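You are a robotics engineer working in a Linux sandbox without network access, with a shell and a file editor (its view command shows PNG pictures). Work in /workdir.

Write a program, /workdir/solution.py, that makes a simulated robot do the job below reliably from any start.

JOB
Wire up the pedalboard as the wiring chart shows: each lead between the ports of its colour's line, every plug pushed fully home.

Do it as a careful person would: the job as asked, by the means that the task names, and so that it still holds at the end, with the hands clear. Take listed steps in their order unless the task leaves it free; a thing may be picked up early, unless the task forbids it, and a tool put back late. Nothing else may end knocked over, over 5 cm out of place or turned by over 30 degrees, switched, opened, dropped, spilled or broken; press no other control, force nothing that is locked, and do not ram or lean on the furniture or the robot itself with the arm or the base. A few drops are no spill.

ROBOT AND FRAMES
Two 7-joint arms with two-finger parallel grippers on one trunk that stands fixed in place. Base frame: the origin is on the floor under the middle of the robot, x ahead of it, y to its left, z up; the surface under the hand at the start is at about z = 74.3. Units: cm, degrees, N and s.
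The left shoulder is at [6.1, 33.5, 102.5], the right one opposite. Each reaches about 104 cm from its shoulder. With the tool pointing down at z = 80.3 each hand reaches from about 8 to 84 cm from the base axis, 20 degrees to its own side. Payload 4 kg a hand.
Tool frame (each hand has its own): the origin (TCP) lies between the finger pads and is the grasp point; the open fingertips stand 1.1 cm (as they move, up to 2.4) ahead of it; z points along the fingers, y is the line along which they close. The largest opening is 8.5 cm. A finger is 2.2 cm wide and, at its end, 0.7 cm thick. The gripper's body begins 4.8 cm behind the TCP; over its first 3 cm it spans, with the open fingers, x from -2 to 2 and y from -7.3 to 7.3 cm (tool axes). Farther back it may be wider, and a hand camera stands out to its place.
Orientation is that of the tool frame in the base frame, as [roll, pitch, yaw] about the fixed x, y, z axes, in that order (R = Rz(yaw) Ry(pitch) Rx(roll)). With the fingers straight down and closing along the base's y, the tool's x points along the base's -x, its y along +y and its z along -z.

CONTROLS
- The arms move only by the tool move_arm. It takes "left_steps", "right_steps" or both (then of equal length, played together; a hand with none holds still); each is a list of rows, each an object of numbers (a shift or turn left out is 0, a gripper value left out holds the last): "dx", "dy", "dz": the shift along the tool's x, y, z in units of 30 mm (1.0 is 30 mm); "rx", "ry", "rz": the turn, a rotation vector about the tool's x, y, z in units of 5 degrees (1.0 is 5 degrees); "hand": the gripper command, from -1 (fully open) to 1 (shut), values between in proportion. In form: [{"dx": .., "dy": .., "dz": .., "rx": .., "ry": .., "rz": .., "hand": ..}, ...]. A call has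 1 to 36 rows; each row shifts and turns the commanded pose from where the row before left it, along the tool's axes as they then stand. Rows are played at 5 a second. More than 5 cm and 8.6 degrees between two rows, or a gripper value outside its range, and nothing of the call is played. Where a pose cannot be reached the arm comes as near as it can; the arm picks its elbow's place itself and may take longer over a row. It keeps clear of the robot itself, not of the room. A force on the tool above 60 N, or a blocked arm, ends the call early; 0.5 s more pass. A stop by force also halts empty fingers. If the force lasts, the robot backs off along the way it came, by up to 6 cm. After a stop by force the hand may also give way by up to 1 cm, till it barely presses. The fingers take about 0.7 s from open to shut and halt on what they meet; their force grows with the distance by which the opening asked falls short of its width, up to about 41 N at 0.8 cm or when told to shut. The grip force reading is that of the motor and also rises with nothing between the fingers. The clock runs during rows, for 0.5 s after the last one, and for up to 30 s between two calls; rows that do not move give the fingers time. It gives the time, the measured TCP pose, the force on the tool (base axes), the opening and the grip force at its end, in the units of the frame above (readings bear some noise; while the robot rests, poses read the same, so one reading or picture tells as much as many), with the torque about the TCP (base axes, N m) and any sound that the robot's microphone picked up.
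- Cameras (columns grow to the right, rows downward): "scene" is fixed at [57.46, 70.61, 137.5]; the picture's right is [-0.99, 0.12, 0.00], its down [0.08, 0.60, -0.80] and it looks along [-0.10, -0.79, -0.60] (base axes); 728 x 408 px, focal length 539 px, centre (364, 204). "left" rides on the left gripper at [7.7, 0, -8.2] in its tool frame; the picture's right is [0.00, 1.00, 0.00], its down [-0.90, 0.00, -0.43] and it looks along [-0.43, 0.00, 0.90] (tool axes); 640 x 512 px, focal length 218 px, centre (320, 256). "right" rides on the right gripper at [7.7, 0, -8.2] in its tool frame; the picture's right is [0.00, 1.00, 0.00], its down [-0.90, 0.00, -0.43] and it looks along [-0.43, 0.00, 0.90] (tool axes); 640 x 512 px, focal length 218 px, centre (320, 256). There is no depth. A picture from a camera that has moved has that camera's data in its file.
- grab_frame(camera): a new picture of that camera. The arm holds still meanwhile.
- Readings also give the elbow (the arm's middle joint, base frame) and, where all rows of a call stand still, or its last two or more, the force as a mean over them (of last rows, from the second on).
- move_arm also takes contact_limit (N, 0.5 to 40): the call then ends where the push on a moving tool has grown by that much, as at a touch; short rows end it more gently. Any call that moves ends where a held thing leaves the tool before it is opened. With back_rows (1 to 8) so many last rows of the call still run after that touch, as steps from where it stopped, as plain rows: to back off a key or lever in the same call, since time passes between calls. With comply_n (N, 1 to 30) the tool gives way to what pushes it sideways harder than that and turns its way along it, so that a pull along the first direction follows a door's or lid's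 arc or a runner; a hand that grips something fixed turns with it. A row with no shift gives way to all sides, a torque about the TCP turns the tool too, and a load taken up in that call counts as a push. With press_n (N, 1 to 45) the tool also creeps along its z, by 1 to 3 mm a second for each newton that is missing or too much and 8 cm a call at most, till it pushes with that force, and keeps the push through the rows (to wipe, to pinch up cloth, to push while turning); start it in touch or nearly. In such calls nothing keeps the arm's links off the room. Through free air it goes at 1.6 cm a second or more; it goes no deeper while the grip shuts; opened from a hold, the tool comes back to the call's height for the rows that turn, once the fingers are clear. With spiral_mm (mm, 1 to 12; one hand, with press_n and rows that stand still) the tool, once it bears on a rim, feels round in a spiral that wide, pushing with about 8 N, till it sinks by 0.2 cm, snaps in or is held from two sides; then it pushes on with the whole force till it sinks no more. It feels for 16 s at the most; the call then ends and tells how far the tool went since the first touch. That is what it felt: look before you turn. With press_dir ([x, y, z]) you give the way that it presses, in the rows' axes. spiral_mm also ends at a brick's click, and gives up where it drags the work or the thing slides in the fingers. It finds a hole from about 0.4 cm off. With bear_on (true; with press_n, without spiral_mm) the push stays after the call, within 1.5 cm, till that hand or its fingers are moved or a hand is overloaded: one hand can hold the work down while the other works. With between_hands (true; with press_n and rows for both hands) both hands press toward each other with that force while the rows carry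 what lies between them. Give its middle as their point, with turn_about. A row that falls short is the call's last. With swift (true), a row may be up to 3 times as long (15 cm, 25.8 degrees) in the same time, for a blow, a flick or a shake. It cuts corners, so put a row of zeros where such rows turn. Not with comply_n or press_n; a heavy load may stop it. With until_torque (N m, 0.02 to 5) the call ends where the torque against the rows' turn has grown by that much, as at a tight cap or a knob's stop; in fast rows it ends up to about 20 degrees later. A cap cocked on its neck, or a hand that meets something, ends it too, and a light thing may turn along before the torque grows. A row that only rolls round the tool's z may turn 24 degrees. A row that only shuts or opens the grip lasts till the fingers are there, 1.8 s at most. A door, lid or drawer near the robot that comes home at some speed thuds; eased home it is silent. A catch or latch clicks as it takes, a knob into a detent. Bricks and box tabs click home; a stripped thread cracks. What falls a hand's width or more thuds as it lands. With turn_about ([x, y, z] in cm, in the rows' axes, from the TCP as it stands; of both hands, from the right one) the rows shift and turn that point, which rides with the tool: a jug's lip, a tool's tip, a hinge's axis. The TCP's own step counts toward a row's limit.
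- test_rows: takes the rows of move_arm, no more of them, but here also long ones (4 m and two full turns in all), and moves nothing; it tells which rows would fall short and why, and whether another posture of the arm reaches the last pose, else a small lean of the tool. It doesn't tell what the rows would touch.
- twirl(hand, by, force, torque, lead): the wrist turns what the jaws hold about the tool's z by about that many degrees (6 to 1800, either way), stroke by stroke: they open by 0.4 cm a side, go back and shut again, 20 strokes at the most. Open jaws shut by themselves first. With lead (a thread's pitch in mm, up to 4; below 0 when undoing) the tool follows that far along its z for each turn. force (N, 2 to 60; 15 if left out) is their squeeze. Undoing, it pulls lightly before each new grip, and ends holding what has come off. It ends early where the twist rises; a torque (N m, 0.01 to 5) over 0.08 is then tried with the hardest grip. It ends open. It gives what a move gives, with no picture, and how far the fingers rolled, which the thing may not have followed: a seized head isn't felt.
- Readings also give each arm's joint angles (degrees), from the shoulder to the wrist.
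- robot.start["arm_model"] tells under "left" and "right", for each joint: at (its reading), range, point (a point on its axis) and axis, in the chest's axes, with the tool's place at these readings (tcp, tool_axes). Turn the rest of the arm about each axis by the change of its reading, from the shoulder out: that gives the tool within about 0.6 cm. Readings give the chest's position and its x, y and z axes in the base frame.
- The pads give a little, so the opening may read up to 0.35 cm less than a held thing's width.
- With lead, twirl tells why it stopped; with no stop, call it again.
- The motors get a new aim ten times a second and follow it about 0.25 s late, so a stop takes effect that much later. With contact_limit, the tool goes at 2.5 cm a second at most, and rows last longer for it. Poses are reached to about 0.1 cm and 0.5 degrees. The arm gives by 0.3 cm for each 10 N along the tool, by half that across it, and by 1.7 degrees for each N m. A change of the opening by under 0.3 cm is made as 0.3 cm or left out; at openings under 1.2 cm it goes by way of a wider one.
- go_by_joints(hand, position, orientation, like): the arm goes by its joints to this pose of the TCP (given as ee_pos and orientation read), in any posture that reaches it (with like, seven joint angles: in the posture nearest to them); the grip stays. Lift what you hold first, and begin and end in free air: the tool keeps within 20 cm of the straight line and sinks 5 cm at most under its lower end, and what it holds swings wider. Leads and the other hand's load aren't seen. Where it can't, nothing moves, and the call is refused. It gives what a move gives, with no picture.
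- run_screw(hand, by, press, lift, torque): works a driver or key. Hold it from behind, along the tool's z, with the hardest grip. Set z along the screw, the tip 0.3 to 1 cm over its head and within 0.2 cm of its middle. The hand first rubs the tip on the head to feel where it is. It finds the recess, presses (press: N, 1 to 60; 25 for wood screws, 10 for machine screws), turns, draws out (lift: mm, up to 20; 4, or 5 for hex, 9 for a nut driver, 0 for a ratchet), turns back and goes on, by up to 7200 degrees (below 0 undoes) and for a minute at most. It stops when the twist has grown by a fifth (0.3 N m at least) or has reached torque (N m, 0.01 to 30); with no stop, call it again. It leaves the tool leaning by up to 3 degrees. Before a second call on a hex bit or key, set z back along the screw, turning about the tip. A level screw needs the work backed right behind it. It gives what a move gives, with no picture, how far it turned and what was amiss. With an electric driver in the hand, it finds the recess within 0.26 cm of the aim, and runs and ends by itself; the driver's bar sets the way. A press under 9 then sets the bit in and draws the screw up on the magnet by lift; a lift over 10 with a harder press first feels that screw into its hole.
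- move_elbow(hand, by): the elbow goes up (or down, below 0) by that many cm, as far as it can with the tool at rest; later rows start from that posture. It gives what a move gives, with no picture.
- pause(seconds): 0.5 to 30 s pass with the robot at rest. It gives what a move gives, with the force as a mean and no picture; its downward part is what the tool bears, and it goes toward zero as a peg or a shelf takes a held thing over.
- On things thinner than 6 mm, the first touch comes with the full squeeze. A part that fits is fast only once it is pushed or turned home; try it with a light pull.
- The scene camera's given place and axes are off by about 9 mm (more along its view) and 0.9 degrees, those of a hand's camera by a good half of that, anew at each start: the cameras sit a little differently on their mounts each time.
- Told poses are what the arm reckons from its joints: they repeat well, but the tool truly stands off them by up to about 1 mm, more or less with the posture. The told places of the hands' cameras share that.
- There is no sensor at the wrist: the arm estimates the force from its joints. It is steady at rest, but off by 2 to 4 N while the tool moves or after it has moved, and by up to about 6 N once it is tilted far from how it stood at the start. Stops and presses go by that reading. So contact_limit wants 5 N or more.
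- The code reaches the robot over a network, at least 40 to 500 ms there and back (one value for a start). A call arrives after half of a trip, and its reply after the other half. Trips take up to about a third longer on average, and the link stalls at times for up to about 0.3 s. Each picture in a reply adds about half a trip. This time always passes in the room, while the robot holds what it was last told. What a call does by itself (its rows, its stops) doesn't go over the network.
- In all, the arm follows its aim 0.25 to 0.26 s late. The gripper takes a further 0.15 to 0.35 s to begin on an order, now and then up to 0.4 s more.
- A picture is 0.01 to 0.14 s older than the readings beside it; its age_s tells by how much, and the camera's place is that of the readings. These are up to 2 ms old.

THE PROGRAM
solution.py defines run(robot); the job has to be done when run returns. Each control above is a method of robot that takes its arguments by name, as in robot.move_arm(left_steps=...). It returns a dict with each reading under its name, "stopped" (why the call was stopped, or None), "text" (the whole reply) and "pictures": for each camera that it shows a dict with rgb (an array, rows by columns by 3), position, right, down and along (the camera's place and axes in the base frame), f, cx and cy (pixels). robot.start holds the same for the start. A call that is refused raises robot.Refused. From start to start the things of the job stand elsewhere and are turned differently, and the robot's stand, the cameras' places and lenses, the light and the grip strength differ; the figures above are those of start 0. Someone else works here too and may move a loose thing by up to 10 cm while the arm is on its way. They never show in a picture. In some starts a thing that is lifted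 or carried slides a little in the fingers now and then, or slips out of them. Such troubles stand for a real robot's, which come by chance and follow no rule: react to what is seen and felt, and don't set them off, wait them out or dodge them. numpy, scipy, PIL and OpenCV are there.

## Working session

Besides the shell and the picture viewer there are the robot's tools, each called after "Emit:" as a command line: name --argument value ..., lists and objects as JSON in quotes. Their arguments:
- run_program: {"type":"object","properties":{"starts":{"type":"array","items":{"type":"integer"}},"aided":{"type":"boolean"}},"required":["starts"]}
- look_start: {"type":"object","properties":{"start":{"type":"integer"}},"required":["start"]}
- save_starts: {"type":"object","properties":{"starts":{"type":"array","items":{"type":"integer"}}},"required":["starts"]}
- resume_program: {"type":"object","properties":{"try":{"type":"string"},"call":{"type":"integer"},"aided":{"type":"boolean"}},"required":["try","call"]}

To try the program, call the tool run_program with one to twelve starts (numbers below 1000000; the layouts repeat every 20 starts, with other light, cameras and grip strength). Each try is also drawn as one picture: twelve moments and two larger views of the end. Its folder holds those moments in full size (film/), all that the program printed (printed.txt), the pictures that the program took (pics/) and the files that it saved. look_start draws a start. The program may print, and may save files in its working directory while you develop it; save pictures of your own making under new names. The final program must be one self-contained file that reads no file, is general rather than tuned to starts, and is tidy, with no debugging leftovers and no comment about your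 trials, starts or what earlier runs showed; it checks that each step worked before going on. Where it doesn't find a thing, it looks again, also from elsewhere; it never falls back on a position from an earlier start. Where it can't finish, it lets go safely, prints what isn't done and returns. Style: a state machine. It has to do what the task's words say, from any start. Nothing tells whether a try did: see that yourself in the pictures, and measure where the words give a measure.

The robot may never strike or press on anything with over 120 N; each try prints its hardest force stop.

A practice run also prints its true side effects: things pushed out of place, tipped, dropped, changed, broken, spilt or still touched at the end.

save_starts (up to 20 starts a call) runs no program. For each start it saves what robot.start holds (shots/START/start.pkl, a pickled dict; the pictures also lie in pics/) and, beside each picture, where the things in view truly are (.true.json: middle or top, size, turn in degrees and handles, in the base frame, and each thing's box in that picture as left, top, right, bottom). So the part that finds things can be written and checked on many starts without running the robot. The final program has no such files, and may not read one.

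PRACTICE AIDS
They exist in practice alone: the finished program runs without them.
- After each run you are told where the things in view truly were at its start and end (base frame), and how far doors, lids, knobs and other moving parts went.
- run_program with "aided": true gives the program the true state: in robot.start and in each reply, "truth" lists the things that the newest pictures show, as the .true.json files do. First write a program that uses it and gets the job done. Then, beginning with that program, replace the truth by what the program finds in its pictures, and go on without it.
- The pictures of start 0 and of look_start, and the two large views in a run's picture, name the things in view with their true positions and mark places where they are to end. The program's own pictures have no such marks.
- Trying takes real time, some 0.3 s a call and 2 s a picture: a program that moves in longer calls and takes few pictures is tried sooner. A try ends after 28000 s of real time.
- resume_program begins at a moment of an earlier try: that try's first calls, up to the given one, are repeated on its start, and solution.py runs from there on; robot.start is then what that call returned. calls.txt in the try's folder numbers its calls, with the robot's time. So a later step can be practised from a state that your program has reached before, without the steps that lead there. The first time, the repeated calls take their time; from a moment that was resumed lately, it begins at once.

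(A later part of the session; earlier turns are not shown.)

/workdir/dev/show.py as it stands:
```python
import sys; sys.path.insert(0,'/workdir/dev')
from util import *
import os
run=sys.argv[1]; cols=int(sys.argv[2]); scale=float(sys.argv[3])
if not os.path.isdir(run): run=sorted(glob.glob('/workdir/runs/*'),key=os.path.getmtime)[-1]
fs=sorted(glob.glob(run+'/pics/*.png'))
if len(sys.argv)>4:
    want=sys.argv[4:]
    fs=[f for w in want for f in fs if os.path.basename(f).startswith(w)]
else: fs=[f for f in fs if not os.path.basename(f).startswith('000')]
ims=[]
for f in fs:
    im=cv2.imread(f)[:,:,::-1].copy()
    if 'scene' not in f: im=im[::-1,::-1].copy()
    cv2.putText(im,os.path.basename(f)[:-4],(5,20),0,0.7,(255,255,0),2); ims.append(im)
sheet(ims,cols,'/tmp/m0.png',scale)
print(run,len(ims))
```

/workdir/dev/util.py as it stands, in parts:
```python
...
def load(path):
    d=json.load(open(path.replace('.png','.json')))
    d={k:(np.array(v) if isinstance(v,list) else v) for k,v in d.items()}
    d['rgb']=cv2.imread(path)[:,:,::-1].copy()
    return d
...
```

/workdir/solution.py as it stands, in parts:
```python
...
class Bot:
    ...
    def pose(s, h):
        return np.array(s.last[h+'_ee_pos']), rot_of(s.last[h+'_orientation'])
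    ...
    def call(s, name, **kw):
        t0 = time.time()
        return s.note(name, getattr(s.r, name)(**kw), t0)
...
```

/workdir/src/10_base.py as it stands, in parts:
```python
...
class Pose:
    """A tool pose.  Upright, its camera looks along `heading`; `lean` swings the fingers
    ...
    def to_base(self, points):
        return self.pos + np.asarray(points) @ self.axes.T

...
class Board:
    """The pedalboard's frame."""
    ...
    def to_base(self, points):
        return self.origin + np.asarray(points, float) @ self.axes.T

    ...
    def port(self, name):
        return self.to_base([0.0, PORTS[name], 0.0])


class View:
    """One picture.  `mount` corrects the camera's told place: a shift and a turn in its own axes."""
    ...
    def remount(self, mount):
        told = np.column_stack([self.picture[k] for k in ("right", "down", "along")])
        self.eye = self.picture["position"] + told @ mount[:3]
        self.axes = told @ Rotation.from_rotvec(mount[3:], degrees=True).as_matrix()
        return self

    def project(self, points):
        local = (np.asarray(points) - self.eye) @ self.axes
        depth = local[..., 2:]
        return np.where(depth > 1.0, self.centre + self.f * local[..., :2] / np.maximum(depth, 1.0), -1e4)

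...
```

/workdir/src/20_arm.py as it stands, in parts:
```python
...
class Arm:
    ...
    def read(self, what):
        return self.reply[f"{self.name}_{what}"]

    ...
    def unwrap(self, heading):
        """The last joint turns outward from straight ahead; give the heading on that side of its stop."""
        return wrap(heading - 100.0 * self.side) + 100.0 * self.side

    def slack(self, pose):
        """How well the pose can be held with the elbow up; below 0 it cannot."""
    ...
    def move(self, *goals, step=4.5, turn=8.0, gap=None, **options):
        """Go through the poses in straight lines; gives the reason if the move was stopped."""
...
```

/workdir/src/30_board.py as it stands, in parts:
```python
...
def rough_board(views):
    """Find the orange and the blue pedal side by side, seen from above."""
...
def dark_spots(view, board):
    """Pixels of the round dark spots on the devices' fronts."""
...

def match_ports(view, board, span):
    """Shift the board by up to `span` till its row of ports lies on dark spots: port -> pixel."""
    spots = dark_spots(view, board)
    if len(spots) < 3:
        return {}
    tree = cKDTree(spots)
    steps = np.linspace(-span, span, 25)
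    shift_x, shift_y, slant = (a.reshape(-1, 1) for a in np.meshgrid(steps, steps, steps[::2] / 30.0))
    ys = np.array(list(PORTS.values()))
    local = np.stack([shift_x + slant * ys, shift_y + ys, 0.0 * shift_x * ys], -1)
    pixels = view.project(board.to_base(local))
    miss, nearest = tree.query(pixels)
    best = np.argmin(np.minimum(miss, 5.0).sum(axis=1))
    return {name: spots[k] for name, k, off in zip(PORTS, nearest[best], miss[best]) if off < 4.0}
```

View /tmp/m0.png

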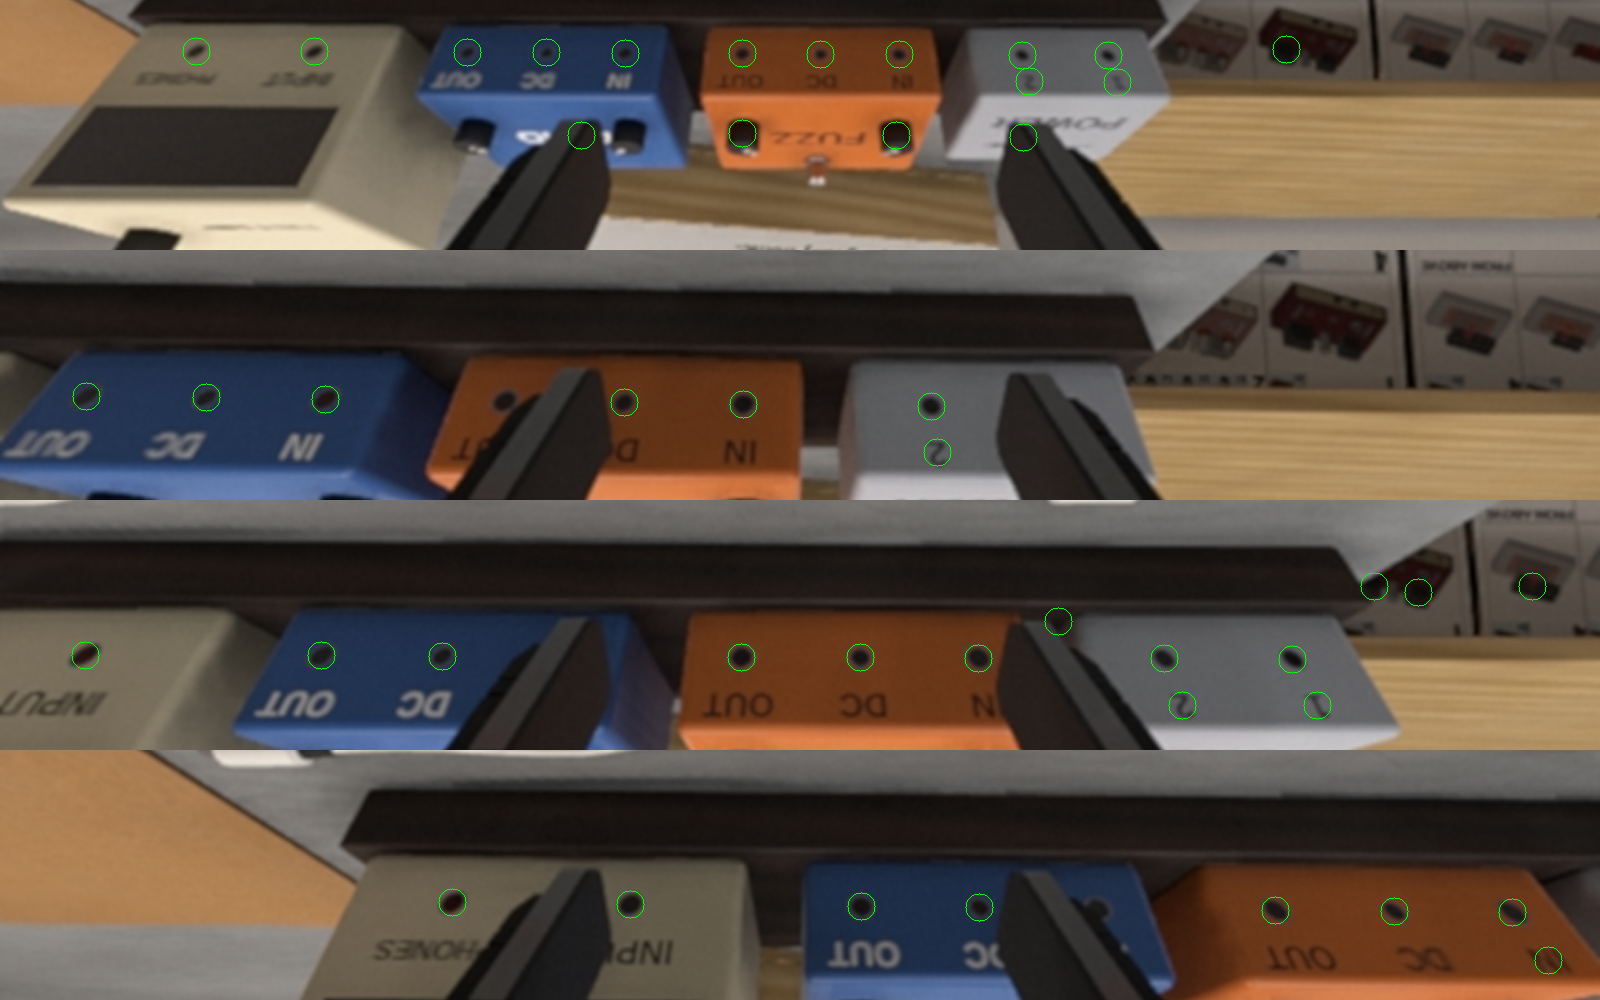

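```bash
cd /workdir && python3 - <<'EOF'
s=open('src/30_board.py').read()
i=s.index('def match_ports')
s=s[:i]+'''def match_ports(view, board, span):
    """Shift the board by up to `span` till its row of ports lies on dark spots: port -> pixel."""
    spots = dark_spots(view, board)
    if len(spots) < 4:
        return {}
    tree = cKDTree(spots)
    ys = np.array(list(PORTS.values()))
    best = np.zeros(4)
    for reach, count, limit in ((span, 15, 7.0), (span / 4.0, 9, 3.0)):
        steps = np.linspace(-reach, reach, count)
        tries = best + np.stack(np.meshgrid(steps[::2], steps, steps / 2.0, steps[::2] / 35.0), -1).reshape(-1, 4)
        x, y, z, slant = tries.T[:, :, None]
        local = np.stack([x + slant * ys, y + ys, z + 0.0 * ys], -1)
        miss, nearest = tree.query(view.project(board.to_base(local)), distance_upper_bound=limit)
        k = np.argmin((np.minimum(miss, limit) ** 2).sum(axis=1))
        best = tries[k]
    found = {name: spots[spot] for name, spot, off in zip(PORTS, nearest[k], miss[k]) if off < 2.5}
    return found if len(found) >= 4 else {}

'''
open('src/30_board.py','w').write(s)
EOF
cat > /tmp/a.py <<'EOF'
import sys,time; sys.path.insert(0,'dev')
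from util import *
exec(''.join(open(f).read() for f in sorted(glob.glob('src/*.py'))))
b=Board(np.array([53.5,-2.5,78.8]),2)
for k in 'abcde':
    v=View(pickle.load(open(f'runs/002_start0/snap_{k}.pkl','rb')));t=time.time()
    print(k,{n:p.round(0).tolist() for n,p in match_ports(v,b,3).items()},time.time()-t)
EOF
python3 /tmp/a.py
cat > dev/e3.py <<'EOF'

import pickle
def run(robot):
    arms = {n: Arm(robot, n) for n in SIDE}
    data = []
    def snap(arm, tag):
        r = robot.grab_frame(camera=arm.name)
        p = r['pictures'][arm.name]
        data.append(dict(tag=tag, hand=arm.name, pic=p, truth=r.get('truth'), read={k: v for k, v in arm.reply.items() if k not in ('pictures', 'truth', 'text')}))
        return View(p)
    def go(arm, pose, **kw):
        s = arm.move(pose, **kw); m = arm.pose
        print(arm.name, np.round(pose.pos, 1), round(pose.heading), pose.lean, pose.roll, 'slack %.1f' % arm.slack(pose), 'err', np.round(m.pos-pose.pos, 2), np.round([m.heading-arm.unwrap(pose.heading), m.lean-pose.lean, m.roll-pose.roll], 1), arm.read('joint angles'), arm.read('elbow'), s or '')
    park = lambda a: Pose(np.array([30.0, 55.0*a.side, 104.0]), 80.0*a.side)
    L, R = arms['left'], arms['right']
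    if L.pose.pos[1] > 38:
        print(L.call('go_by_joints', hand='left', position=[45, 25, 106], orientation=[180, 0, 180], like=[-10, 20, -30, 85, 10, 78, 155])); L.aim = L.pose
    go(R, park(R))
    go(L, Pose(np.array([44.0, 8.0, 108.0]), 0, 20))
    score, board = rough_board([snap(L, 'top')]); print(score, board)
    for arm in (L, R):
        s = arm.side
        views = [(-14, 6*s, 12, 0, 25, 0), (-8, 6*s, 6, 0, 10, 0), (-7, 4*s, 5, 45*s, 0, 0), (-8, 10*s, 5, -25*s, 5, 0), (-12, 10*s, 4, 0, 35, 0),
                 (-9, 10*s, 5, 0, 15, 20), (-9, 10*s, 5, 0, 15, -20), (-9, 18*s, 5, 10*s, 15, 0), (-9, 0, 4, 20*s, 25, 0)]
        go(arm, Pose(board.to_base([-16, 12*s, 20]), board.yaw, 20))
        for x, y, z, h, l, r in views:
            go(arm, Pose(board.to_base([x, y, z]), board.yaw+h, l, r)); snap(arm, 'cal')
        if arm is L:
            for x, y, z, h, l in [(-4, 4, 30, 0, 50), (2, 4, 26, 0, 60)]:
                go(arm, Pose(board.to_base([x, y, z]), board.yaw+h, l, 0)); snap(arm, 'chart')
        go(arm, Pose(board.to_base([-12, 14*s, 14]), board.yaw, 0)); snap(arm, 'table')
        go(arm, Pose(board.to_base([-12, 22*s, 10]), board.yaw+90*s, 0), gap=2.4); snap(arm, 'table2')
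        go(arm, park(arm), gap=8.5)
    pickle.dump(dict(board=(board.origin, board.yaw), data=data), open('cal.pkl', 'wb'))
EOF
cat src/*.py dev/e3.py > solution.py
```

```text
a {'POWER 1': [443.0, 262.0], 'POWER 2': [408.0, 262.0], 'FUZZ IN': [359.0, 261.0], 'FUZZ DC': [328.0, 261.0], 'FUZZ OUT': [296.0, 261.0], 'ECHO IN': [250.0, 261.0], 'ECHO DC': [218.0, 261.0], 'ECHO OUT': [187.0, 261.0], 'AMP INPUT': [125.0, 260.0], 'AMP PHONES': [78.0, 260.0]} 0.08376121520996094
b {'POWER 2': [372.0, 302.0], 'FUZZ IN': [297.0, 301.0], 'FUZZ DC': [249.0, 301.0], 'ECHO IN': [130.0, 299.0], 'ECHO DC': [82.0, 299.0], 'ECHO OUT': [34.0, 298.0]} 0.079132080078125
c {'POWER 1': [517.0, 303.0], 'POWER 2': [465.0, 303.0], 'FUZZ IN': [391.0, 303.0], 'FUZZ DC': [344.0, 303.0], 'FUZZ OUT': [296.0, 302.0], 'ECHO DC': [176.0, 302.0], 'ECHO OUT': [128.0, 302.0], 'AMP INPUT': [34.0, 302.0]} 0.0731210708618164
d {'POWER 1': [628.0, 305.0], 'POWER 2': [575.0, 305.0], 'FUZZ IN': [500.0, 304.0], 'FUZZ DC': [452.0, 304.0], 'ECHO IN': [333.0, 303.0], 'ECHO DC': [286.0, 302.0], 'AMP INPUT': [146.0, 301.0], 'AMP PHONES': [74.0, 300.0]} 0.0781857967376709
e {'FUZZ IN': [605.0, 304.0], 'FUZZ DC': [557.0, 304.0], 'FUZZ OUT': [510.0, 304.0], 'ECHO DC': [391.0, 303.0], 'ECHO OUT': [344.0, 302.0]} 0.0761723518371582
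```

Emit:
run_program --starts '[2,9]' --aided true

```text
start 2: the program ran to its end; ended at 78 s after 55 calls; force stops 0; side effects: none; picture: runs/007_start2/film.png
truly, at the start (base frame, cm): yellow patch lead middle [42.4, 11.9, 74.3]; yellow plug middle [44.3, 32.2, 74.6], turned 3.0 degrees; yellow plug middle [40.9, -8.5, 74.6], turned 16.0 degrees; green patch lead middle [57.5, 13.7, 74.3]; green plug middle [58.6, 34.0, 74.6], turned 8.0 degrees; green plug middle [56.5, -6.7, 74.6], turned 4.0 degrees; red power lead middle [54.1, 7.4, 74.3]; red plug middle [53.5, 29.8, 74.6], turned 74.0 degrees; red plug middle [55.0, -15.0, 74.6], turned 13.0 degrees; white power lead middle [66.3, 14.6, 74.3]; white plug middle [66.9, 36.9, 74.6], turned 12.0 degrees; white plug middle [65.9, -7.8, 74.6], turned 6.0 degrees
truly, at the end (base frame, cm): yellow patch lead middle [42.4, 11.9, 74.3]; yellow plug middle [44.3, 32.2, 74.6], turned 3.0 degrees; yellow plug middle [40.9, -8.5, 74.6], turned 16.0 degrees; green patch lead middle [57.5, 13.7, 74.3]; green plug middle [58.6, 34.0, 74.6], turned 8.0 degrees; green plug middle [56.5, -6.7, 74.6], turned 4.0 degrees; red power lead middle [54.1, 7.4, 74.3]; red plug middle [53.5, 29.8, 74.6], turned 74.0 degrees; red plug middle [55.0, -15.0, 74.6], turned 13.0 degrees; white power lead middle [66.3, 14.6, 74.3]; white plug middle [66.9, 36.9, 74.6], turned 12.0 degrees; cleaner bottle middle [48.5, -68.4, 79.4], turned -90.0 degrees; polish bottle middle [57.0, -68.4, 79.4], turned -90.0 degrees; blue duster middle [63.3, -48.1, 76.4], its own corners [[67.3, -46.2, 74.4], [60.9, -38.4, 74.4], [69.6, -47.8, 76.7], [59.5, -59.9, 74.4]], 22% lying open
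01] [ 0.3 -0.1 -0.3] [63.8, 34.0, 64.6, 111.0, 54.8, -17.5, 99.3] [17.4, 11.9, 137.1] 
left [56.2 28.6 92.8] -3 0 0.0 slack 11.3 err [-0.02 -0.03  0.05] [-0.3  0.2 -0.5] [-18.8, 38.3, -40.3, 84.0, 25.4, 66.8, 157.9] [30.22, 41.92, 135.67] 
left [56.7 36.6 88.8] 87 0 0.0 slack 17.8 err [-0.01 -0.01  0.05] [ 0. -0.  0.] [-14.1, 36.7, -16.3, 86.9, 11.4, 58.0, 87.9] [30.09, 39.61, 136.3] 
left [ 30.  55. 104.] 80 0.0 0.0 slack 20.9 err [-0.04 -0.03  0.07] [ 0.1 -0.  -0.2] [-54.0, 3.8, -11.9, 103.8, 0.7, 72.4, 141.9] [7.1, 35.52, 144.5] 
right [50.9  2.9 98.8] -3 20 0.0 slack 15.4 err [ 0.07  0.09 -0.09] [ 0.2 -0.  -0.1] [41.0, 30.1, -9.1, 81.1, 23.8, 58.5, 118.1] [22.19, -19.6, 138.88] 
right [53.2  8.7 90.8] -3 25 0 slack 14.6 err [ 0.05 -0.01 -0.01] [ 0.  -0.1  0.1] [49.2, 40.4, -3.0, 79.6, 29.7, 48.7, 108.1] [24.19, -12.7, 134.51] 
right [59.2  8.4 84.8] -3 10 0 slack 6.8 err [-0.05  0.1   0.05] [ 0.  -0.2  0.1] [35.9, 55.4, -12.3, 56.5, 19.1, 62.9, 126.7] [34.31, -13.21, 126.48] 
right [60.3 10.4 83.8] -48 0 0 slack 1.0 err [ 0.02 -0.06 -0.04] [-0.1 -0.   0. ] [36.6, 66.2, -7.6, 32.9, 7.1, 81.1, 91.1] [37.2, -10.48, 119.5] 
right [59.   4.4 83.8] 22 5 0 slack 8.2 err [ 0.04 -0.04  0.03] [-0.1  0.2  0.2] [26.3, 55.0, -21.6, 61.2, 21.5, 62.1, 154.1] [37.09, -18.3, 126.8] 
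right [55.   4.6 82.8] -3 35 0 slack 21.5 err [ 0.03 -0.    0.  ] [-0.3 -0.2  0.3] [65.6, 46.2, 23.9, 96.2, 30.2, 21.6, 98.6] [19.19, -5.42, 131.42] 
right [58.   4.5 83.8] -3 15 20 slack 19.1 err [-0.01  0.02  0.03] [0.  0.2 0.1] [18.6, 45.4, -22.1, 89.4, 17.7, 24.4, 133.8] [34.4, -24.09, 132.18] 
right [58.   4.5 83.8] -3 15 -20 slack 4.7 err [ 0.08 -0.01  0.  ] [-0.1 -0.2  0.2] [45.9, 60.9, -2.4, 49.7, 26.4, 77.6, 119.4] [31.91, -7.01, 123.02] 
right [57.6 -3.5 83.8] -13 15 0 slack 16.6 err [ 0.09  0.   -0.1 ] [ 0.1  0.1 -0.2] [32.6, 44.0, -5.0, 83.9, 21.7, 44.3, 116.6] [30.9, -17.71, 132.8] 
right [58.5 14.5 82.8] -23 25 0 slack 4.6 err [ 0.03 -0.09  0.01] [-0.2  0.1  0. ] [54.0, 61.7, 4.7, 49.8, 22.5, 63.6, 95.6] [28.19, -3.3, 122.39] 
right [54.8  0.6 92.8] -3 0 0.0 slack 8.6 err [-0.03  0.   -0.04] [-0.2 -0.  -0.2] [27.6, 45.0, -15.1, 62.4, 11.2, 74.0, 135.3] [32.51, -19.81, 132.28] 
right [54.4 -7.3 88.8] -93 0 0.0 slack 14.2 err [ 0.07 -0.06  0.01] [-0.1 -0.1 -0.1] [31.2, 40.1, 6.3, 78.2, -4.7, 62.0, 62.7] [29.5, -19.4, 134.59] 
right [ 30. -55. 104.] -80 0.0 0.0 slack 20.6 err [ 0.   -0.03  0.08] [ 0.   0.1 -0. ] [-18.5, 3.1, 25.8, 104.7, -1.3, 72.4, 144.7] [8.19, -34.39, 144.5]

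start 9: the program ran to its end; ended at 87 s after 56 calls; force stops 0; side effects: none; picture: runs/007_start9/film.png
truly, at the start (base frame, cm): yellow patch lead middle [30.4, 5.0, 74.4]; yellow plug middle [33.0, 25.2, 74.7], turned 86.0 degrees; yellow plug middle [28.2, -15.3, 74.6], turned 3.0 degrees; green patch lead middle [41.6, 9.0, 74.3]; green plug middle [40.5, 29.4, 74.6], turned 14.0 degrees; green plug middle [42.8, -11.3, 74.6], turned 10.0 degrees; red power lead middle [33.3, 13.3, 74.3]; red plug middle [31.0, 35.6, 74.6], turned 39.0 degrees; red plug middle [35.9, -8.9, 74.6], turned 18.0 degrees; white power lead middle [44.8, 6.1, 74.3]; white plug middle [43.6, 28.4, 74.6], turned 17.0 degrees; white plug middle [46.3, -16.3, 74.6], turned 11.0 degrees
truly, at the end (base frame, cm): yellow patch lead middle [30.4, 5.0, 74.4]; yellow plug middle [33.0, 25.2, 74.7], turned 86.0 degrees; yellow plug middle [28.2, -15.3, 74.6], turned 3.0 degrees; green patch lead middle [41.6, 9.0, 74.3]; green plug middle [40.5, 29.4, 74.6], turned 14.0 degrees; red power lead middle [33.3, 13.3, 74.3]; red plug middle [31.0, 35.6, 74.6], turned 39.0 degrees; white power lead middle [44.8, 6.1, 74.3]; white plug middle [43.6, 28.4, 74.6], turned 17.0 degrees; cleaner bottle middle [33.5, -68.4, 79.4], turned -90.0 degrees; polish bottle middle [42.0, -68.4, 79.4], turned -90.0 degrees; blue duster middle [48.3, -48.1, 76.4], its own corners [[52.3, -46.2, 74.4], [45.9, -38.4, 74.4], [54.6, -47.8, 76.7], [44.5, -59.9, 74.4]], 22% lying open; fret oil bottle middle [50.5, -68.4, 79.4], turned -90.0 degrees
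 3.05 -1.66 -1.75] [-6.4 -7.2  0.3] [49.9, 12.9, 24.5, 121.8, 100.6, 14.9, 60.7] [12.71, 26.01, 143.39] 
left [40.8 26.9 92.8] 3 0 0.0 slack 16.2 err [ 2.77 -0.13  0.24] [-6.3 -6.9 -0.3] [-6.5, 23.7, -20.7, 101.7, 7.6, 63.0, 166.3] [22.59, 35.49, 141.1] 
left [40.4 34.8 88.8] 93 0 0.0 slack 13.4 err [3.15 0.04 0.24] [-6.   0.1  7.5] [0.2, 25.2, 3.6, 106.2, -0.8, 56.1, 96.6] [24.01, 33.49, 140.49] 
left [ 30.  55. 104.] 80 0.0 0.0 slack 20.7 err [7.29 0.91 1.4 ] [-5.7 -1.6  6.9] [-26.9, 15.3, 8.3, 87.6, 2.2, 82.9, 140.4] [15.71, 38.49, 142.99] 
right [38.1  0.7 98.8] 3 20 0.0 slack 22.1 err [ 0.03 -0.16  0.03] [ 0.1  0.2 -0.1] [48.5, 16.8, -10.5, 102.0, 24.9, 52.4, 111.0] [14.39, -24.3, 142.8] 
right [39.8  6.8 90.8] 3 25 0 slack 22.3 err [ 0.04 -0.02  0.14] [ 0.3 -0.1 -0. ] [58.5, 29.0, -4.6, 101.4, 36.2, 42.1, 95.4] [17.09, -15.9, 139.3] 
right [45.8  7.1 84.8] 3 10 0 slack 17.4 err [ 0.04 -0.05 -0.03] [0.1 0.1 0. ] [40.5, 42.1, -14.4, 85.8, 23.1, 48.4, 117.5] [27.69, -15.21, 133.8] 
right [46.7  9.1 83.8] -42 0 0 slack 11.7 err [ 0.09 -0.06 -0.02] [-0.3  0.1 -0.1] [42.2, 48.8, -7.1, 71.4, 6.3, 60.4, 87.7] [29.81, -12.21, 130.32] 
right [46.   3.1 83.8] 28 5 0 slack 16.8 err [-0.    0.04  0.03] [ 0.3  0.2 -0.2] [28.1, 42.8, -24.6, 89.1, 24.6, 48.4, 146.2] [31.3, -20.19, 133.5] 
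right [42.   2.9 82.8] 3 35 0 slack 15.0 err [-0.01  0.    0.04] [ 0.  -0.2  0.3] [87.4, 40.8, 36.7, 117.3, 36.0, 10.4, 86.6] [7.88, -5.3, 134.09] 
right [45.   3.  83.8] 3 15 20 slack 16.7 err [-0.02 -0.04 -0.01] [ 0.2  0.4 -0.2] [23.2, 35.1, -21.1, 112.1, 21.6, 11.5, 127.4] [28.3, -24.1, 137.12] 
right [45.   3.  83.8] 3 15 -20 slack 15.1 err [0.08 0.04 0.04] [0.2 0.2 0.1] [56.7, 46.9, 1.1, 81.0, 26.1, 62.3, 110.3] [23.3, -7.61, 131.19] 
right [45.5 -4.9 83.8] -7 15 0 slack 19.3 err [-0.02  0.03  0.02] [0.1 0.2 0.1] [42.3, 32.7, -0.4, 107.7, 22.7, 31.6, 112.0] [23.19, -18.09, 137.91] 
right [44.5 13.  82.8] -17 25 0 slack 14.6 err [ 0.01 -0.04  0.07] [ 0.2 -0.   0.1] [67.4, 48.4, 9.3, 80.2, 23.6, 48.8, 86.6] [18.61, -4.11, 130.28] 
right [42.2 -1.1 92.8] 3 0 0.0 slack 18.9 err [ 0.03 -0.03  0.12] [ 0.3  0.3 -0.1] [33.4, 30.2, -12.1, 89.3, 7.2, 61.1, 135.9] [23.9, -21.92, 138.9] 
right [42.7 -9.1 88.8] -87 0 0.0 slack 22.0 err [ 0.03 -0.02  0.15] [ 0.4  0.1 -0.2] [40.0, 27.6, 10.2, 101.8, -6.0, 51.3, 66.2] [21.4, -20.81, 139.69] 
right [ 30. -55. 104.] -80 0.0 0.0 slack 20.6 err [ 0.02 -0.02  0.18] [ 0.2 -0.1 -0.1] [-9.1, 3.3, 36.0, 104.6, -2.0, 73.0, 145.9] [8.6, -34.11, 144.5]
```

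```bash
cd /workdir; ls runs; python3 dev/show.py runs/007_start2 6 0.55; cat runs/007_start2/printed.txt | cut -c1-200
```

```text
002_start0
003_start0
004_start0
005_start0
006_start0
007_start2
007_start9
runs/007_start2 25
right [ 30. -55. 104.] -80 0.0 0.0 slack 20.6 err [ 0.02  0.1  -0.03] [-0.2 -0.  -0.1] [-11.0, 3.1, 33.6, 105.1, -1.7, 72.3, 144.9] [8.4, -34.1, 144.5] 
left [ 44.   8. 108.] 0 20 0.0 slack 20.5 err [-0.04 -0.09  0.  ] [ 0.2  0.1 -0.1] [6.4, 13.0, -44.7, 92.9, 26.6, 66.3, 122.0] [15.1, 32.68, 143.63] 
1.0547092 Board(origin=array([67.5, 14. , 78.8]), yaw=-3.0)
left [52.1 26.8 98.8] -3 20 0.0 slack 18.3 err [0.   0.05 0.01] [ 0.  -0.2 -0. ] [-22.6, 16.2, -39.3, 106.8, 20.7, 42.5, 156.1] [16.19, 37.99, 143.02] 
left [53.8 20.7 90.8] -3 25 0 slack 15.5 err [0.02 0.01 0.04] [ 0.2 -0.1  0.2] [0.0, 23.3, -24.3, 114.8, 42.8, 25.5, 126.0] [22.39, 33.59, 141.2] 
left [59.8 20.4 84.8] -3 10 0 slack 15.9 err [-0.05 -0.01  0.04] [-0.3 -0.3 -0.1] [-5.1, 42.7, -31.8, 91.0, 33.4, 45.8, 143.1] [34.11, 36.09, 133.61] 
left [60.7 18.4 83.8] 42 0 0 slack 13.3 err [-0.02 -0.02 -0.05] [-0.1  0.1  0.1] [3.2, 48.3, -22.4, 76.3, 19.5, 59.2, 109.3] [37.2, 31.9, 130.59] 
left [60.  24.4 83.8] -28 5 0 slack 4.6 err [ 0.03 -0.1   0.02] [-0.1  0.1 -0. ] [-16.1, 49.3, -43.6, 86.4, 38.3, 54.5, 170.7] [36.2, 42.39, 130.3] 
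left [56.  24.6 82.8] -3 35 0 slack 8.9 err [ 0.07 -0.    0.07] [-0.2 -0.1  0.2] [40.1, 36.9, 37.6, 128.7, 43.8, -21.0, 121.3] [26.0, 17.0, 135.9] 
left [59.  24.5 83.8] -3 15 20 slack 19.7 err [-0.06 -0.07 -0.04] [ 0.  -0.2 -0.1] [24.1, 40.0, 2.6, 96.4, 34.1, 41.8, 132.8] [30.9, 22.39, 134.7] 
left [59.  24.5 83.8] -3 15 -20 slack 12.6 err [ 0.    0.   -0.04] [-0.1  0.2  0.1] [-30.6, 46.7, -44.4, 100.8, 20.6, 29.0, 169.4] [31.7, 49.11, 131.59] 
left [59.5 32.4 83.8] 7 15 0 slack 17.7 err [-0.02  0.02 -0.03] [-0.2 -0.1  0. ] [-11.8, 37.3, -20.3, 101.6, 29.3, 31.1, 146.4] [30.69, 38.7, 136.1] 
left [58.5 14.5 82.8] 17 25 0 slack 22.0 err [ 0.02 -0.02  0.01] [0.1 0.1 0.2] [32.7, 38.5, 5.3, 102.8, 35.9, 25.5, 102.9] [28.4, 19.31, 135.38] 
left [ 63.7  18.2 108.8] -3 50 0 slack 20.4 err [-0.05 -0.03  0.03] [-0.2 -0.2  0.2] [23.2, 12.2, 2.0, 105.8, 45.4, 19.3, 124.0] [14.39, 30.01, 143.59] 
left [ 69.7  17.9 104.8] -3 60 0 slack 18.6 err [-0.03 -0.01  0.01] [ 0.3 -0.1 -0.3] [63.8, 34.0, 64.6, 111.0, 54.8, -17.5, 99.3] [17.4, 11.9, 137.1] 
left [56.2 28.6 92.8] -3 0 0.0 slack 11.3 err [-0.02 -0.03  0.05] [-0.3  0.2 -0.5] [-18.8, 38.3, -40.3, 84.0, 25.4, 66.8, 157.9] [30.22, 41.92, 135.67] 
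left [56.7 36.6 88.8] 87 0 0.0 slack 17.8 err [-0.01 -0.01  0.05] [ 0. -0.  0.] [-14.1, 36.7, -16.3, 86.9, 11.4, 58.0, 87.9] [30.09, 39.61, 136.3] 
left [ 30.  55. 104.] 80 0.0 0.0 slack 20.9 err [-0.04 -0.03  0.07] [ 0.1 -0.  -0.2] [-54.0, 3.8, -11.9, 103.8, 0.7, 72.4, 141.9] [7.1, 35.52, 144.5] 
right [50.9  2.9 98.8] -3 20 0.0 slack 15.4 err [ 0.07  0.09 -0.09] [ 0.2 -0.  -0.1] [41.0, 30.1, -9.1, 81.1, 23.8, 58.5, 118.1] [22.19, -19.6, 138.88] 
right [53.2  8.7 90.8] -3 25 0 slack 14.6 err [ 0.05 -0.01 -0.01] [ 0.  -0.1  0.1] [49.2, 40.4, -3.0, 79.6, 29.7, 48.7, 108.1] [24.19, -12.7, 134.51] 
right [59.2  8.4 84.8] -3 10 0 slack 6.8 err [-0.05  0.1   0.05] [ 0.  -0.2  0.1] [35.9, 55.4, -12.3, 56.5, 19.1, 62.9, 126.7] [34.31, -13.21, 126.48] 
right [60.3 10.4 83.8] -48 0 0 slack 1.0 err [ 0.02 -0.06 -0.04] [-0.1 -0.   0. ] [36.6, 66.2, -7.6, 32.9, 7.1, 81.1, 91.1] [37.2, -10.48, 119.5] 
right [59.   4.4 83.8] 22 5 0 slack 8.2 err [ 0.04 -0.04  0.03] [-0.1  0.2  0.2] [26.3, 55.0, -21.6, 61.2, 21.5, 62.1, 154.1] [37.09, -18.3, 126.8] 
right [55.   4.6 82.8] -3 35 0 slack 21.5 err [ 0.03 -0.    0.  ] [-0.3 -0.2  0.3] [65.6, 46.2, 23.9, 96.2, 30.2, 21.6, 98.6] [19.19, -5.42, 131.42] 
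right [58.   4.5 83.8] -3 15 20 slack 19.1 err [-0.01  0.02  0.03] [0.  0.2 0.1] [18.6, 45.4, -22.1, 89.4, 17.7, 24.4, 133.8] [34.4, -24.09, 132.18] 
right [58.   4.5 83.8] -3 15 -20 slack 4.7 err [ 0.08 -0.01  0.  ] [-0.1 -0.2  0.2] [45.9, 60.9, -2.4, 49.7, 26.4, 77.6, 119.4] [31.91, -7.01, 123.02] 
right [57.6 -3.5 83.8] -13 15 0 slack 16.6 err [ 0.09  0.   -0.1 ] [ 0.1  0.1 -0.2] [32.6, 44.0, -5.0, 83.9, 21.7, 44.3, 116.6] [30.9, -17.71, 132.8] 
right [58.5 14.5 82.8] -23 25 0 slack 4.6 err [ 0.03 -0.09  0.01] [-0.2  0.1  0. ] [54.0, 61.7, 4.7, 49.8, 22.5, 63.6, 95.6] [28.19, -3.3, 122.39] 
right [54.8  0.6 92.8] -3 0 0.0 slack 8.6 err [-0.03  0.   -0.04] [-0.2 -0.  -0.2] [27.6, 45.0, -15.1, 62.4, 11.2, 74.0, 135.3] [32.51, -19.81, 132.28] 
right [54.4 -7.3 88.8] -93 0 0.0 slack 14.2 err [ 0.07 -0.06  0.01] [-0.1 -0.1 -0.1] [31.2, 40.1, 6.3, 78.2, -4.7, 62.0, 62.7] [29.5, -19.4, 134.59] 
right [ 30. -55. 104.] -80 0.0 0.0 slack 20.6 err [ 0.   -0.03  0.08] [ 0.   0.1 -0. ] [-18.5, 3.1, 25.8, 104.7, -1.3, 72.4, 144.7] [8.19, -34.39, 144.5] 
```

View /tmp/m0.png

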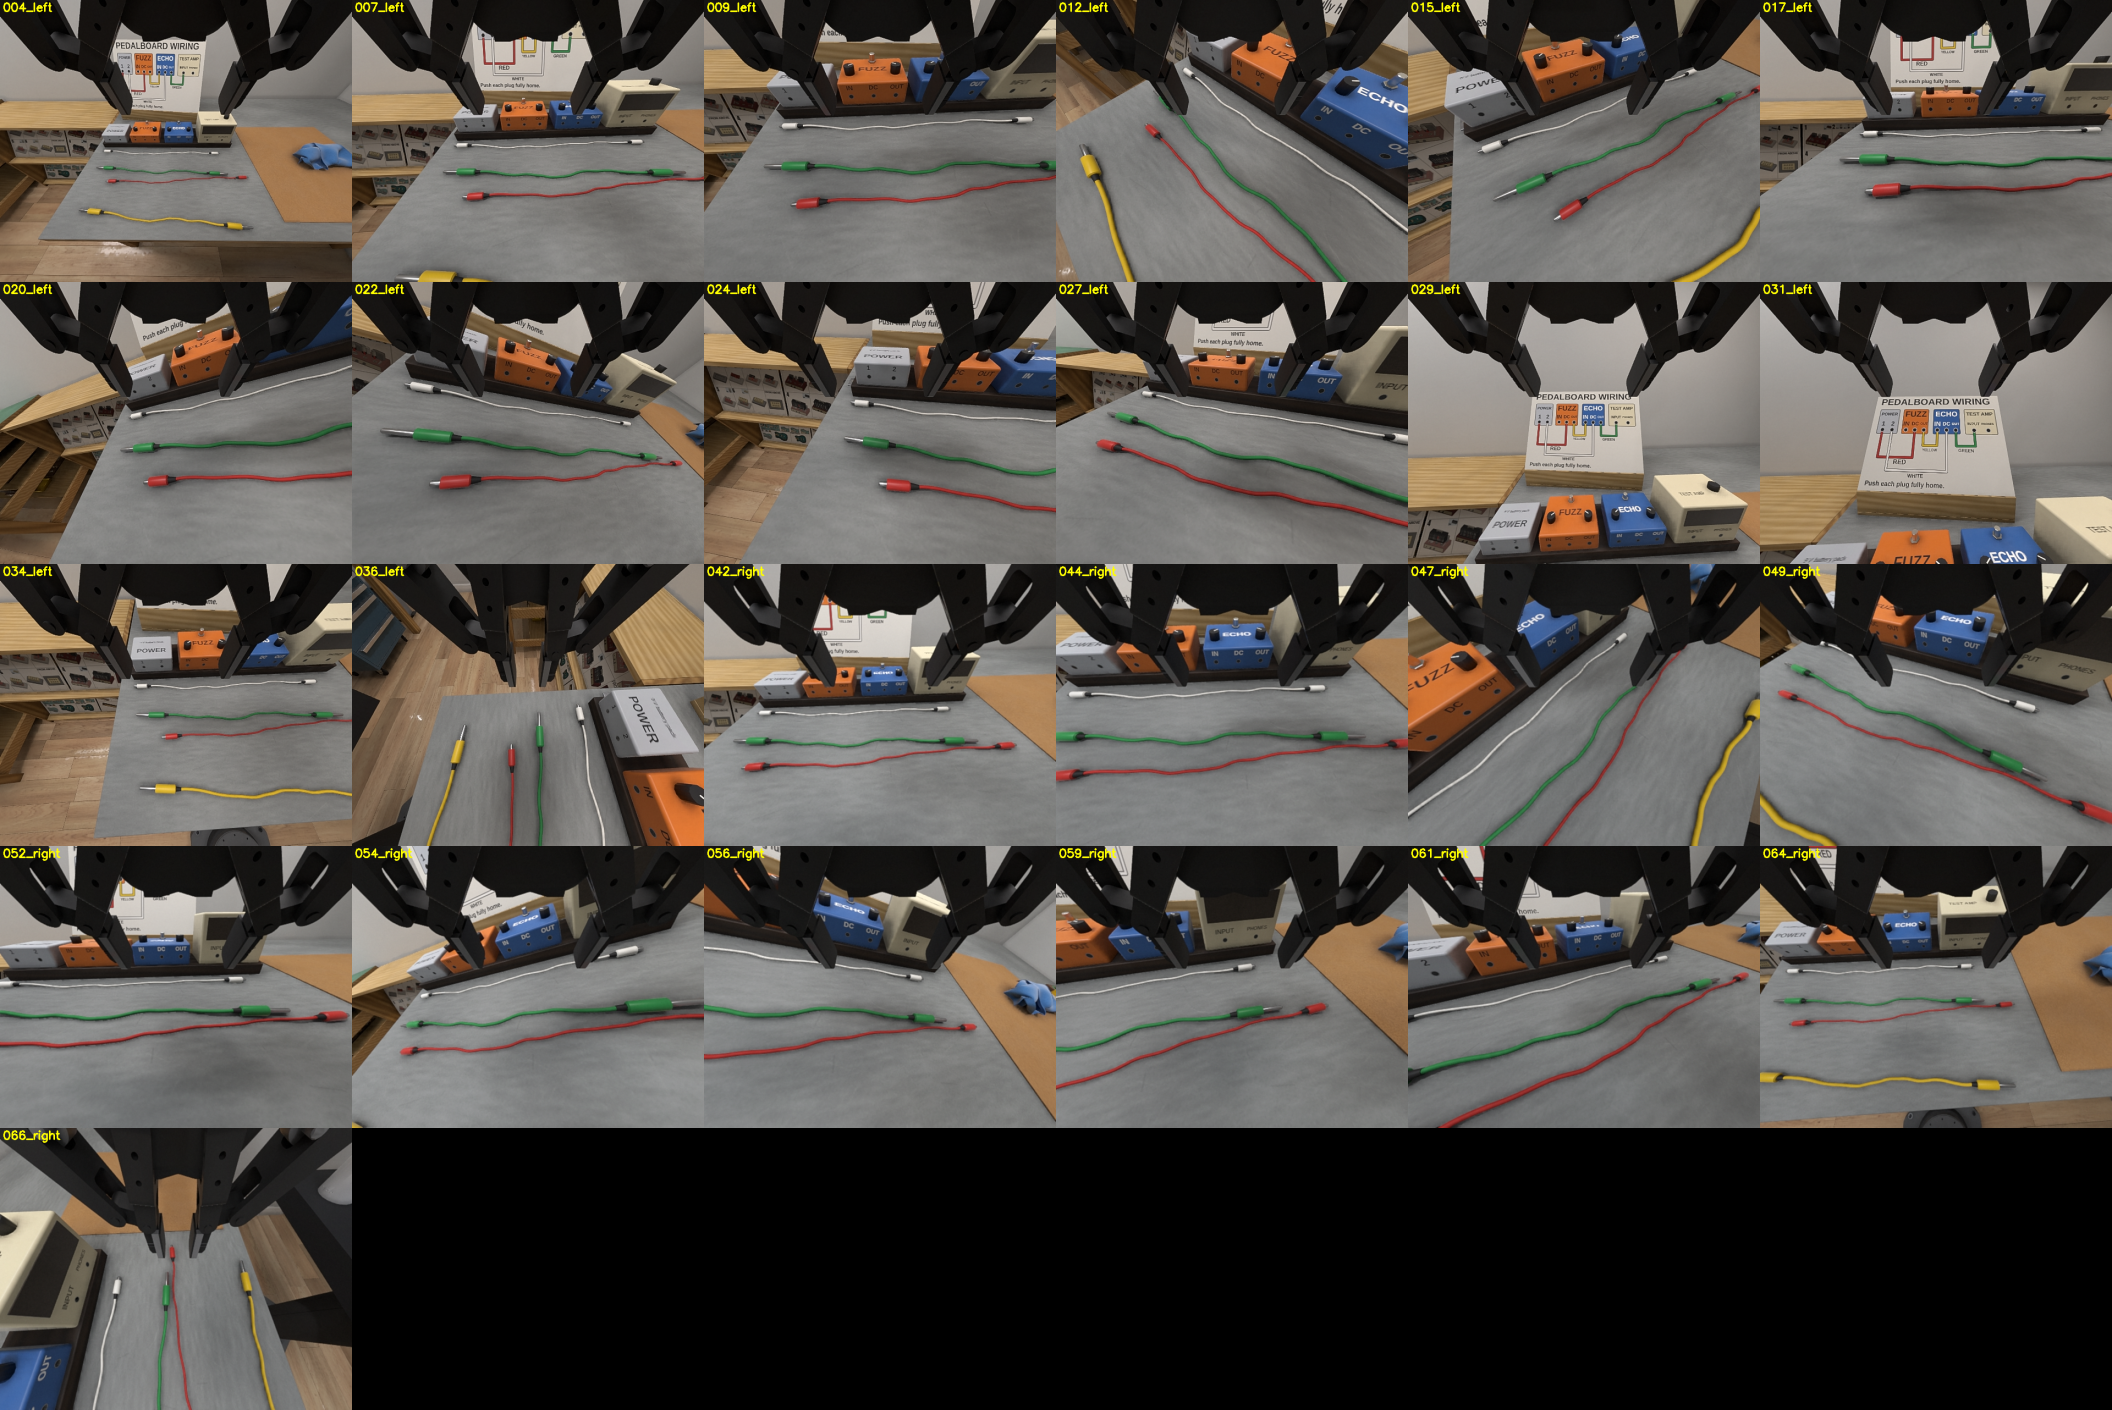

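```bash
cd /workdir; head -18 runs/007_start9/printed.txt | cut -c1-200 | cut -d' ' -f1-; cat >> src/30_board.py <<'EOF'

def fit_board(board, sightings):
    """Fit the board's place and each camera's mount to sightings: (hand, view, port -> pixel)."""
    hands = list(SIDE)

    def unpack(p):
        return Board(board.origin + p[:3], board.yaw + p[3]), dict(zip(hands, p[4:16].reshape(2, 6)))

    def errors(p):
        trial, mounts = unpack(p)
        parts = [p[4:16] / 0.5, p[16:] / 0.04]
        for (hand, view, ports), wobble in zip(sightings, p[16:].reshape(-1, 3)):
            points = trial.to_base([[0.0, PORTS[name], 0.0] for name in ports]) + wobble
            parts.append((view.remount(mounts[hand]).project(points) - list(ports.values())).ravel() / 0.35)
        return np.concatenate(parts)

    fit = least_squares(errors, np.zeros(16 + 3 * len(sightings)), loss="soft_l1", f_scale=1.5)
    return *unpack(fit.x), 0.35 * np.median(np.abs(errors(fit.x)[len(fit.x) - 4:]))

EOF
cat > /tmp/a.py <<'EOF'
import sys,time; sys.path.insert(0,'dev')
from util import *
exec(''.join(open(f).read() for f in sorted(glob.glob('src/*.py'))))
np.set_printoptions(precision=2,suppress=True,linewidth=200)
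for run in sys.argv[1:]:
    D=pickle.load(open(run+'/cal.pkl','rb')); b=Board(*D['board']); S=[]
    for d in D['data']:
        if d['tag'] in('cal','table'):
            v=View(d['pic']); m=match_ports(v,b,3)
            if m: S.append((d['hand'],v,m))
            print(len(m),end=' ')
    t=time.time();B,M,e=fit_board(b,S); print(B,M,e,time.time()-t)
    for h,v,m in S:
        r=v.remount(M[h]).project([B.port(n) for n in m])-list(m.values()); print(h,' '.join(f'{n[0]}{n[-1]}({a:.1f},{c:.1f})' for n,(a,c) in zip(m,r)))
EOF
python3 /tmp/a.py runs/007_start2
```

```text
None
right [ 30. -55. 104.] -80 0.0 0.0 slack 20.6 err [0.14 0.11 0.05] [0.  0.1 0.3] [-3.2, 3.0, 42.0, 105.2, -2.3, 72.3, 145.9] [8.6, -33.89, 144.49] 
left [ 44.   8. 108.] 0 20 0.0 slack 20.7 err [-0.08 -0.05  0.  ] [ 0.  -0.   0.2] [12.6, 11.8, -36.5, 92.9, 24.0, 65.6, 124.5] [14.19, 31.81, 143.68] 
1.1415794 Board(origin=array([53.5, 13.5, 78.8]), yaw=3.0)
left [36.9 24.6 98.8] 3 20 0.0 slack 8.8 err [ 0.05  0.06 -0.04] [-0.3  0.3  0. ] [-4.1, -6.5, -24.1, 127.5, 8.0, 39.9, 151.8] [0.98, 33.2, 144.29] 
left [39.2 18.8 90.8] 3 25 0 slack 5.1 err [0.05 0.03 0.02] [ 0.  -0.1  0. ] [15.2, 10.1, -23.6, 133.9, 50.8, 26.2, 94.9] [13.02, 31.69, 144.0] 
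left [45.2 19.1 84.8] 3 10 0 slack 13.9 err [0.13 0.01 0.  ] [-0.2  0.2 -0.1] [-4.7, 30.9, -37.5, 117.2, 42.5, 35.7, 115.3] [27.2, 35.41, 138.81] 
left [46.3 17.1 83.8] 48 0 0 slack 20.1 err [ 0.16 -0.02  0.07] [-0.2 -0.  -0.1] [0.6, 36.2, -30.6, 105.0, 24.9, 45.4, 88.1] [30.61, 33.38, 136.6] 
left [45.  23.1 83.8] -22 5 0 slack 14.5 err [ 0.15 -0.02  0.01] [-0.5  0.2  0. ] [-20.7, 37.2, -49.5, 115.6, 43.9, 41.3, 147.1] [29.18, 42.59, 136.3] 
left [41.  22.9 82.8] 3 35 0 slack -3.6 err [1.11 0.02 0.23] [-6.2 -7.   0.1] [53.6, 27.0, 40.3, 145.1, 33.0, -16.5, 128.5] [18.1, 17.71, 139.81] 
left [44.  23.  83.8] 3 15 20 slack 13.8 err [ 1.17 -0.35 -0.06] [-6.  -7.2  0.2] [40.8, 32.2, 14.1, 113.2, 22.3, 39.7, 135.2] [23.41, 18.71, 137.99] 
left [44.  23.  83.8] 3 15 -20 slack 6.2 err [ 1.21 -0.29 -0.13] [-6.3 -7.   0.2] [-29.8, 35.1, -40.5, 120.4, 5.4, 23.5, 176.3] [26.29, 45.49, 137.1] 
left [43.6 31.  83.8] 13 15 0 slack 7.0 err [ 2.07 -0.25 -0.11] [-6.6 -7.2  1. ] [-5.0, 26.4, -13.4, 120.1, 18.8, 27.9, 150.7] [24.5, 35.19, 140.21] 
left [44.5 13.  82.8] 23 25 0 slack 12.7 err [-0.02 -0.33 -0.11] [-7.3 -6.8  2.7] [45.6, 30.7, 8.7, 117.2, 27.5, 26.4, 101.3] [21.53, 17.88, 138.61] 
left [ 49.3  17.3 108.8] 3 50 0 slack 12.0 err [ 3.66 -1.04 -0.88] [-6.1 -7.2  0.1] [39.7, 2.6, 9.3, 113.5, 37.8, 30.1, 125.1] [7.9, 32.11, 144.49] 
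left [ 55.3  17.6 104.8] 3 60 0 slack 8.4 err [ 3.05 -1.66 -1.75] [-6.4 -7.2  0.3] [49.9, 12.9, 24.5, 121.8, 100.6, 14.9, 60.7] [12.71, 26.01, 143.39] 
left [40.8 26.9 92.8] 3 0 0.0 slack 16.2 err [ 2.77 -0.13  0.24] [-6.3 -6.9 -0.3] [-6.5, 23.7, -20.7, 101.7, 7.6, 63.0, 166.3] [22.59, 35.49, 141.1] 
left [40.4 34.8 88.8] 93 0 0.0 slack 13.4 err [3.15 0.04 0.24] [-6.   0.1  7.5] [0.2, 25.2, 3.6, 106.2, -0.8, 56.1, 96.6] [24.01, 33.49, 140.49] 
10 7 6 6 8 4 6 6 6 8 10 7 6 6 8 6 0 4 7 8 Board(origin=array([69.73, 14.01, 78.47]), yaw=np.float64(0.01989292551776245)) {'left': array([-0.  , -0.26, -0.06, -0.35,  0.18,  0.14]), 'right': array([ 0.2 ,  0.43,  0.35, -0.27,  0.04,  0.23])} 0.08561779209560427 1.041053295135498
left P1(0.1,-0.1) P2(-0.0,-0.1) FN(-0.0,-0.2) FC(-0.1,-0.1) FT(-0.1,-0.1) EN(0.1,-0.1) EC(0.1,-0.0) ET(0.2,0.0) AT(-0.8,0.0) AS(-0.4,0.0)
left P1(0.2,0.0) FN(-0.3,0.0) FC(-0.3,0.0) FT(-0.3,0.1) ET(0.3,0.1) AT(-1.0,0.1) AS(-0.4,0.1)
left P1(0.4,-0.0) P2(0.2,-0.1) FN(0.1,-0.3) FC(0.0,-0.3) EN(0.6,-0.1) EC(1.1,0.2)
left P1(-0.2,-0.1) P2(-0.2,-0.2) FN(-0.6,-0.1) FC(-0.6,-0.0) FT(-0.6,-0.0) EN(-0.4,-0.2)
left P2(0.1,0.5) FN(0.1,0.4) FC(0.2,0.3) FT(0.2,0.2) EC(0.7,0.1) ET(1.0,0.1) AT(-0.0,-0.1) AS(0.6,-0.2)
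left P1(0.3,-0.0) P2(0.2,-0.0) FN(0.1,0.0) FC(0.1,0.0)
left FN(-0.1,-0.4) FC(-0.1,-0.4) FT(-0.1,-0.4) ET(0.4,-0.3) AT(-0.3,-0.4) AS(0.1,-0.3)
left P1(0.3,-0.3) P2(0.2,-0.3) FC(0.5,-0.3) FT(0.9,-0.3) EN(1.6,-0.3) EC(2.0,-0.2)
left FN(-0.3,0.5) FC(-0.5,0.5) FT(-0.6,0.5) EN(-0.5,0.5) ET(-0.3,0.7) AT(-2.7,0.5)
left P1(0.2,-0.1) P2(0.1,-0.0) FN(0.2,0.0) FC(0.1,0.1) EC(0.6,0.0) ET(0.8,0.2) AT(-0.5,0.3) AS(-0.1,0.4)
right P1(0.1,-0.1) P2(0.1,-0.0) FN(0.0,-0.0) FC(0.1,0.0) FT(0.1,-0.0) EN(0.2,0.1) EC(0.5,0.0) ET(0.6,0.0) AT(-0.4,0.1) AS(0.0,0.2)
right P1(0.0,0.2) P2(-0.1,0.3) FN(-0.2,0.3) EN(0.2,0.2) EC(0.4,0.2) ET(0.7,0.2) AS(0.2,0.3)
right FN(-1.2,-0.4) FC(-0.9,-0.5) FT(-0.7,-0.6) EC(0.2,-0.7) ET(0.3,-0.8) AT(0.8,-3.0)
right FT(-0.5,0.1) EN(-0.3,0.1) EC(-0.1,0.2) ET(0.2,0.3) AT(-1.5,-0.2) AS(-0.5,0.1)
right P1(0.5,0.2) P2(0.3,0.2) FN(0.1,0.1) FC(0.0,0.1) EN(0.2,0.0) EC(0.4,-0.0) ET(0.5,-0.0) AT(-0.7,0.0)
right P1(0.1,0.2) P2(-0.1,0.2) FN(-0.2,0.3) EN(-0.3,0.2) EC(-0.1,0.1) ET(0.2,0.0)
right FT(-0.8,-0.1) EN(-0.6,-0.2) AT(-1.7,-0.0) AS(-1.1,-0.1)
right P2(-0.1,-0.7) FN(-0.2,-0.6) FC(0.4,-2.3) FT(0.0,-0.6) EN(0.4,-0.6) EC(0.6,-0.5) ET(0.8,-0.5)
right P1(0.3,0.3) P2(0.4,0.3) FN(0.2,0.3) FC(0.1,0.3) EC(0.3,0.4) ET(0.3,0.4) AT(-0.8,0.4) AS(-0.6,0.4)
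```

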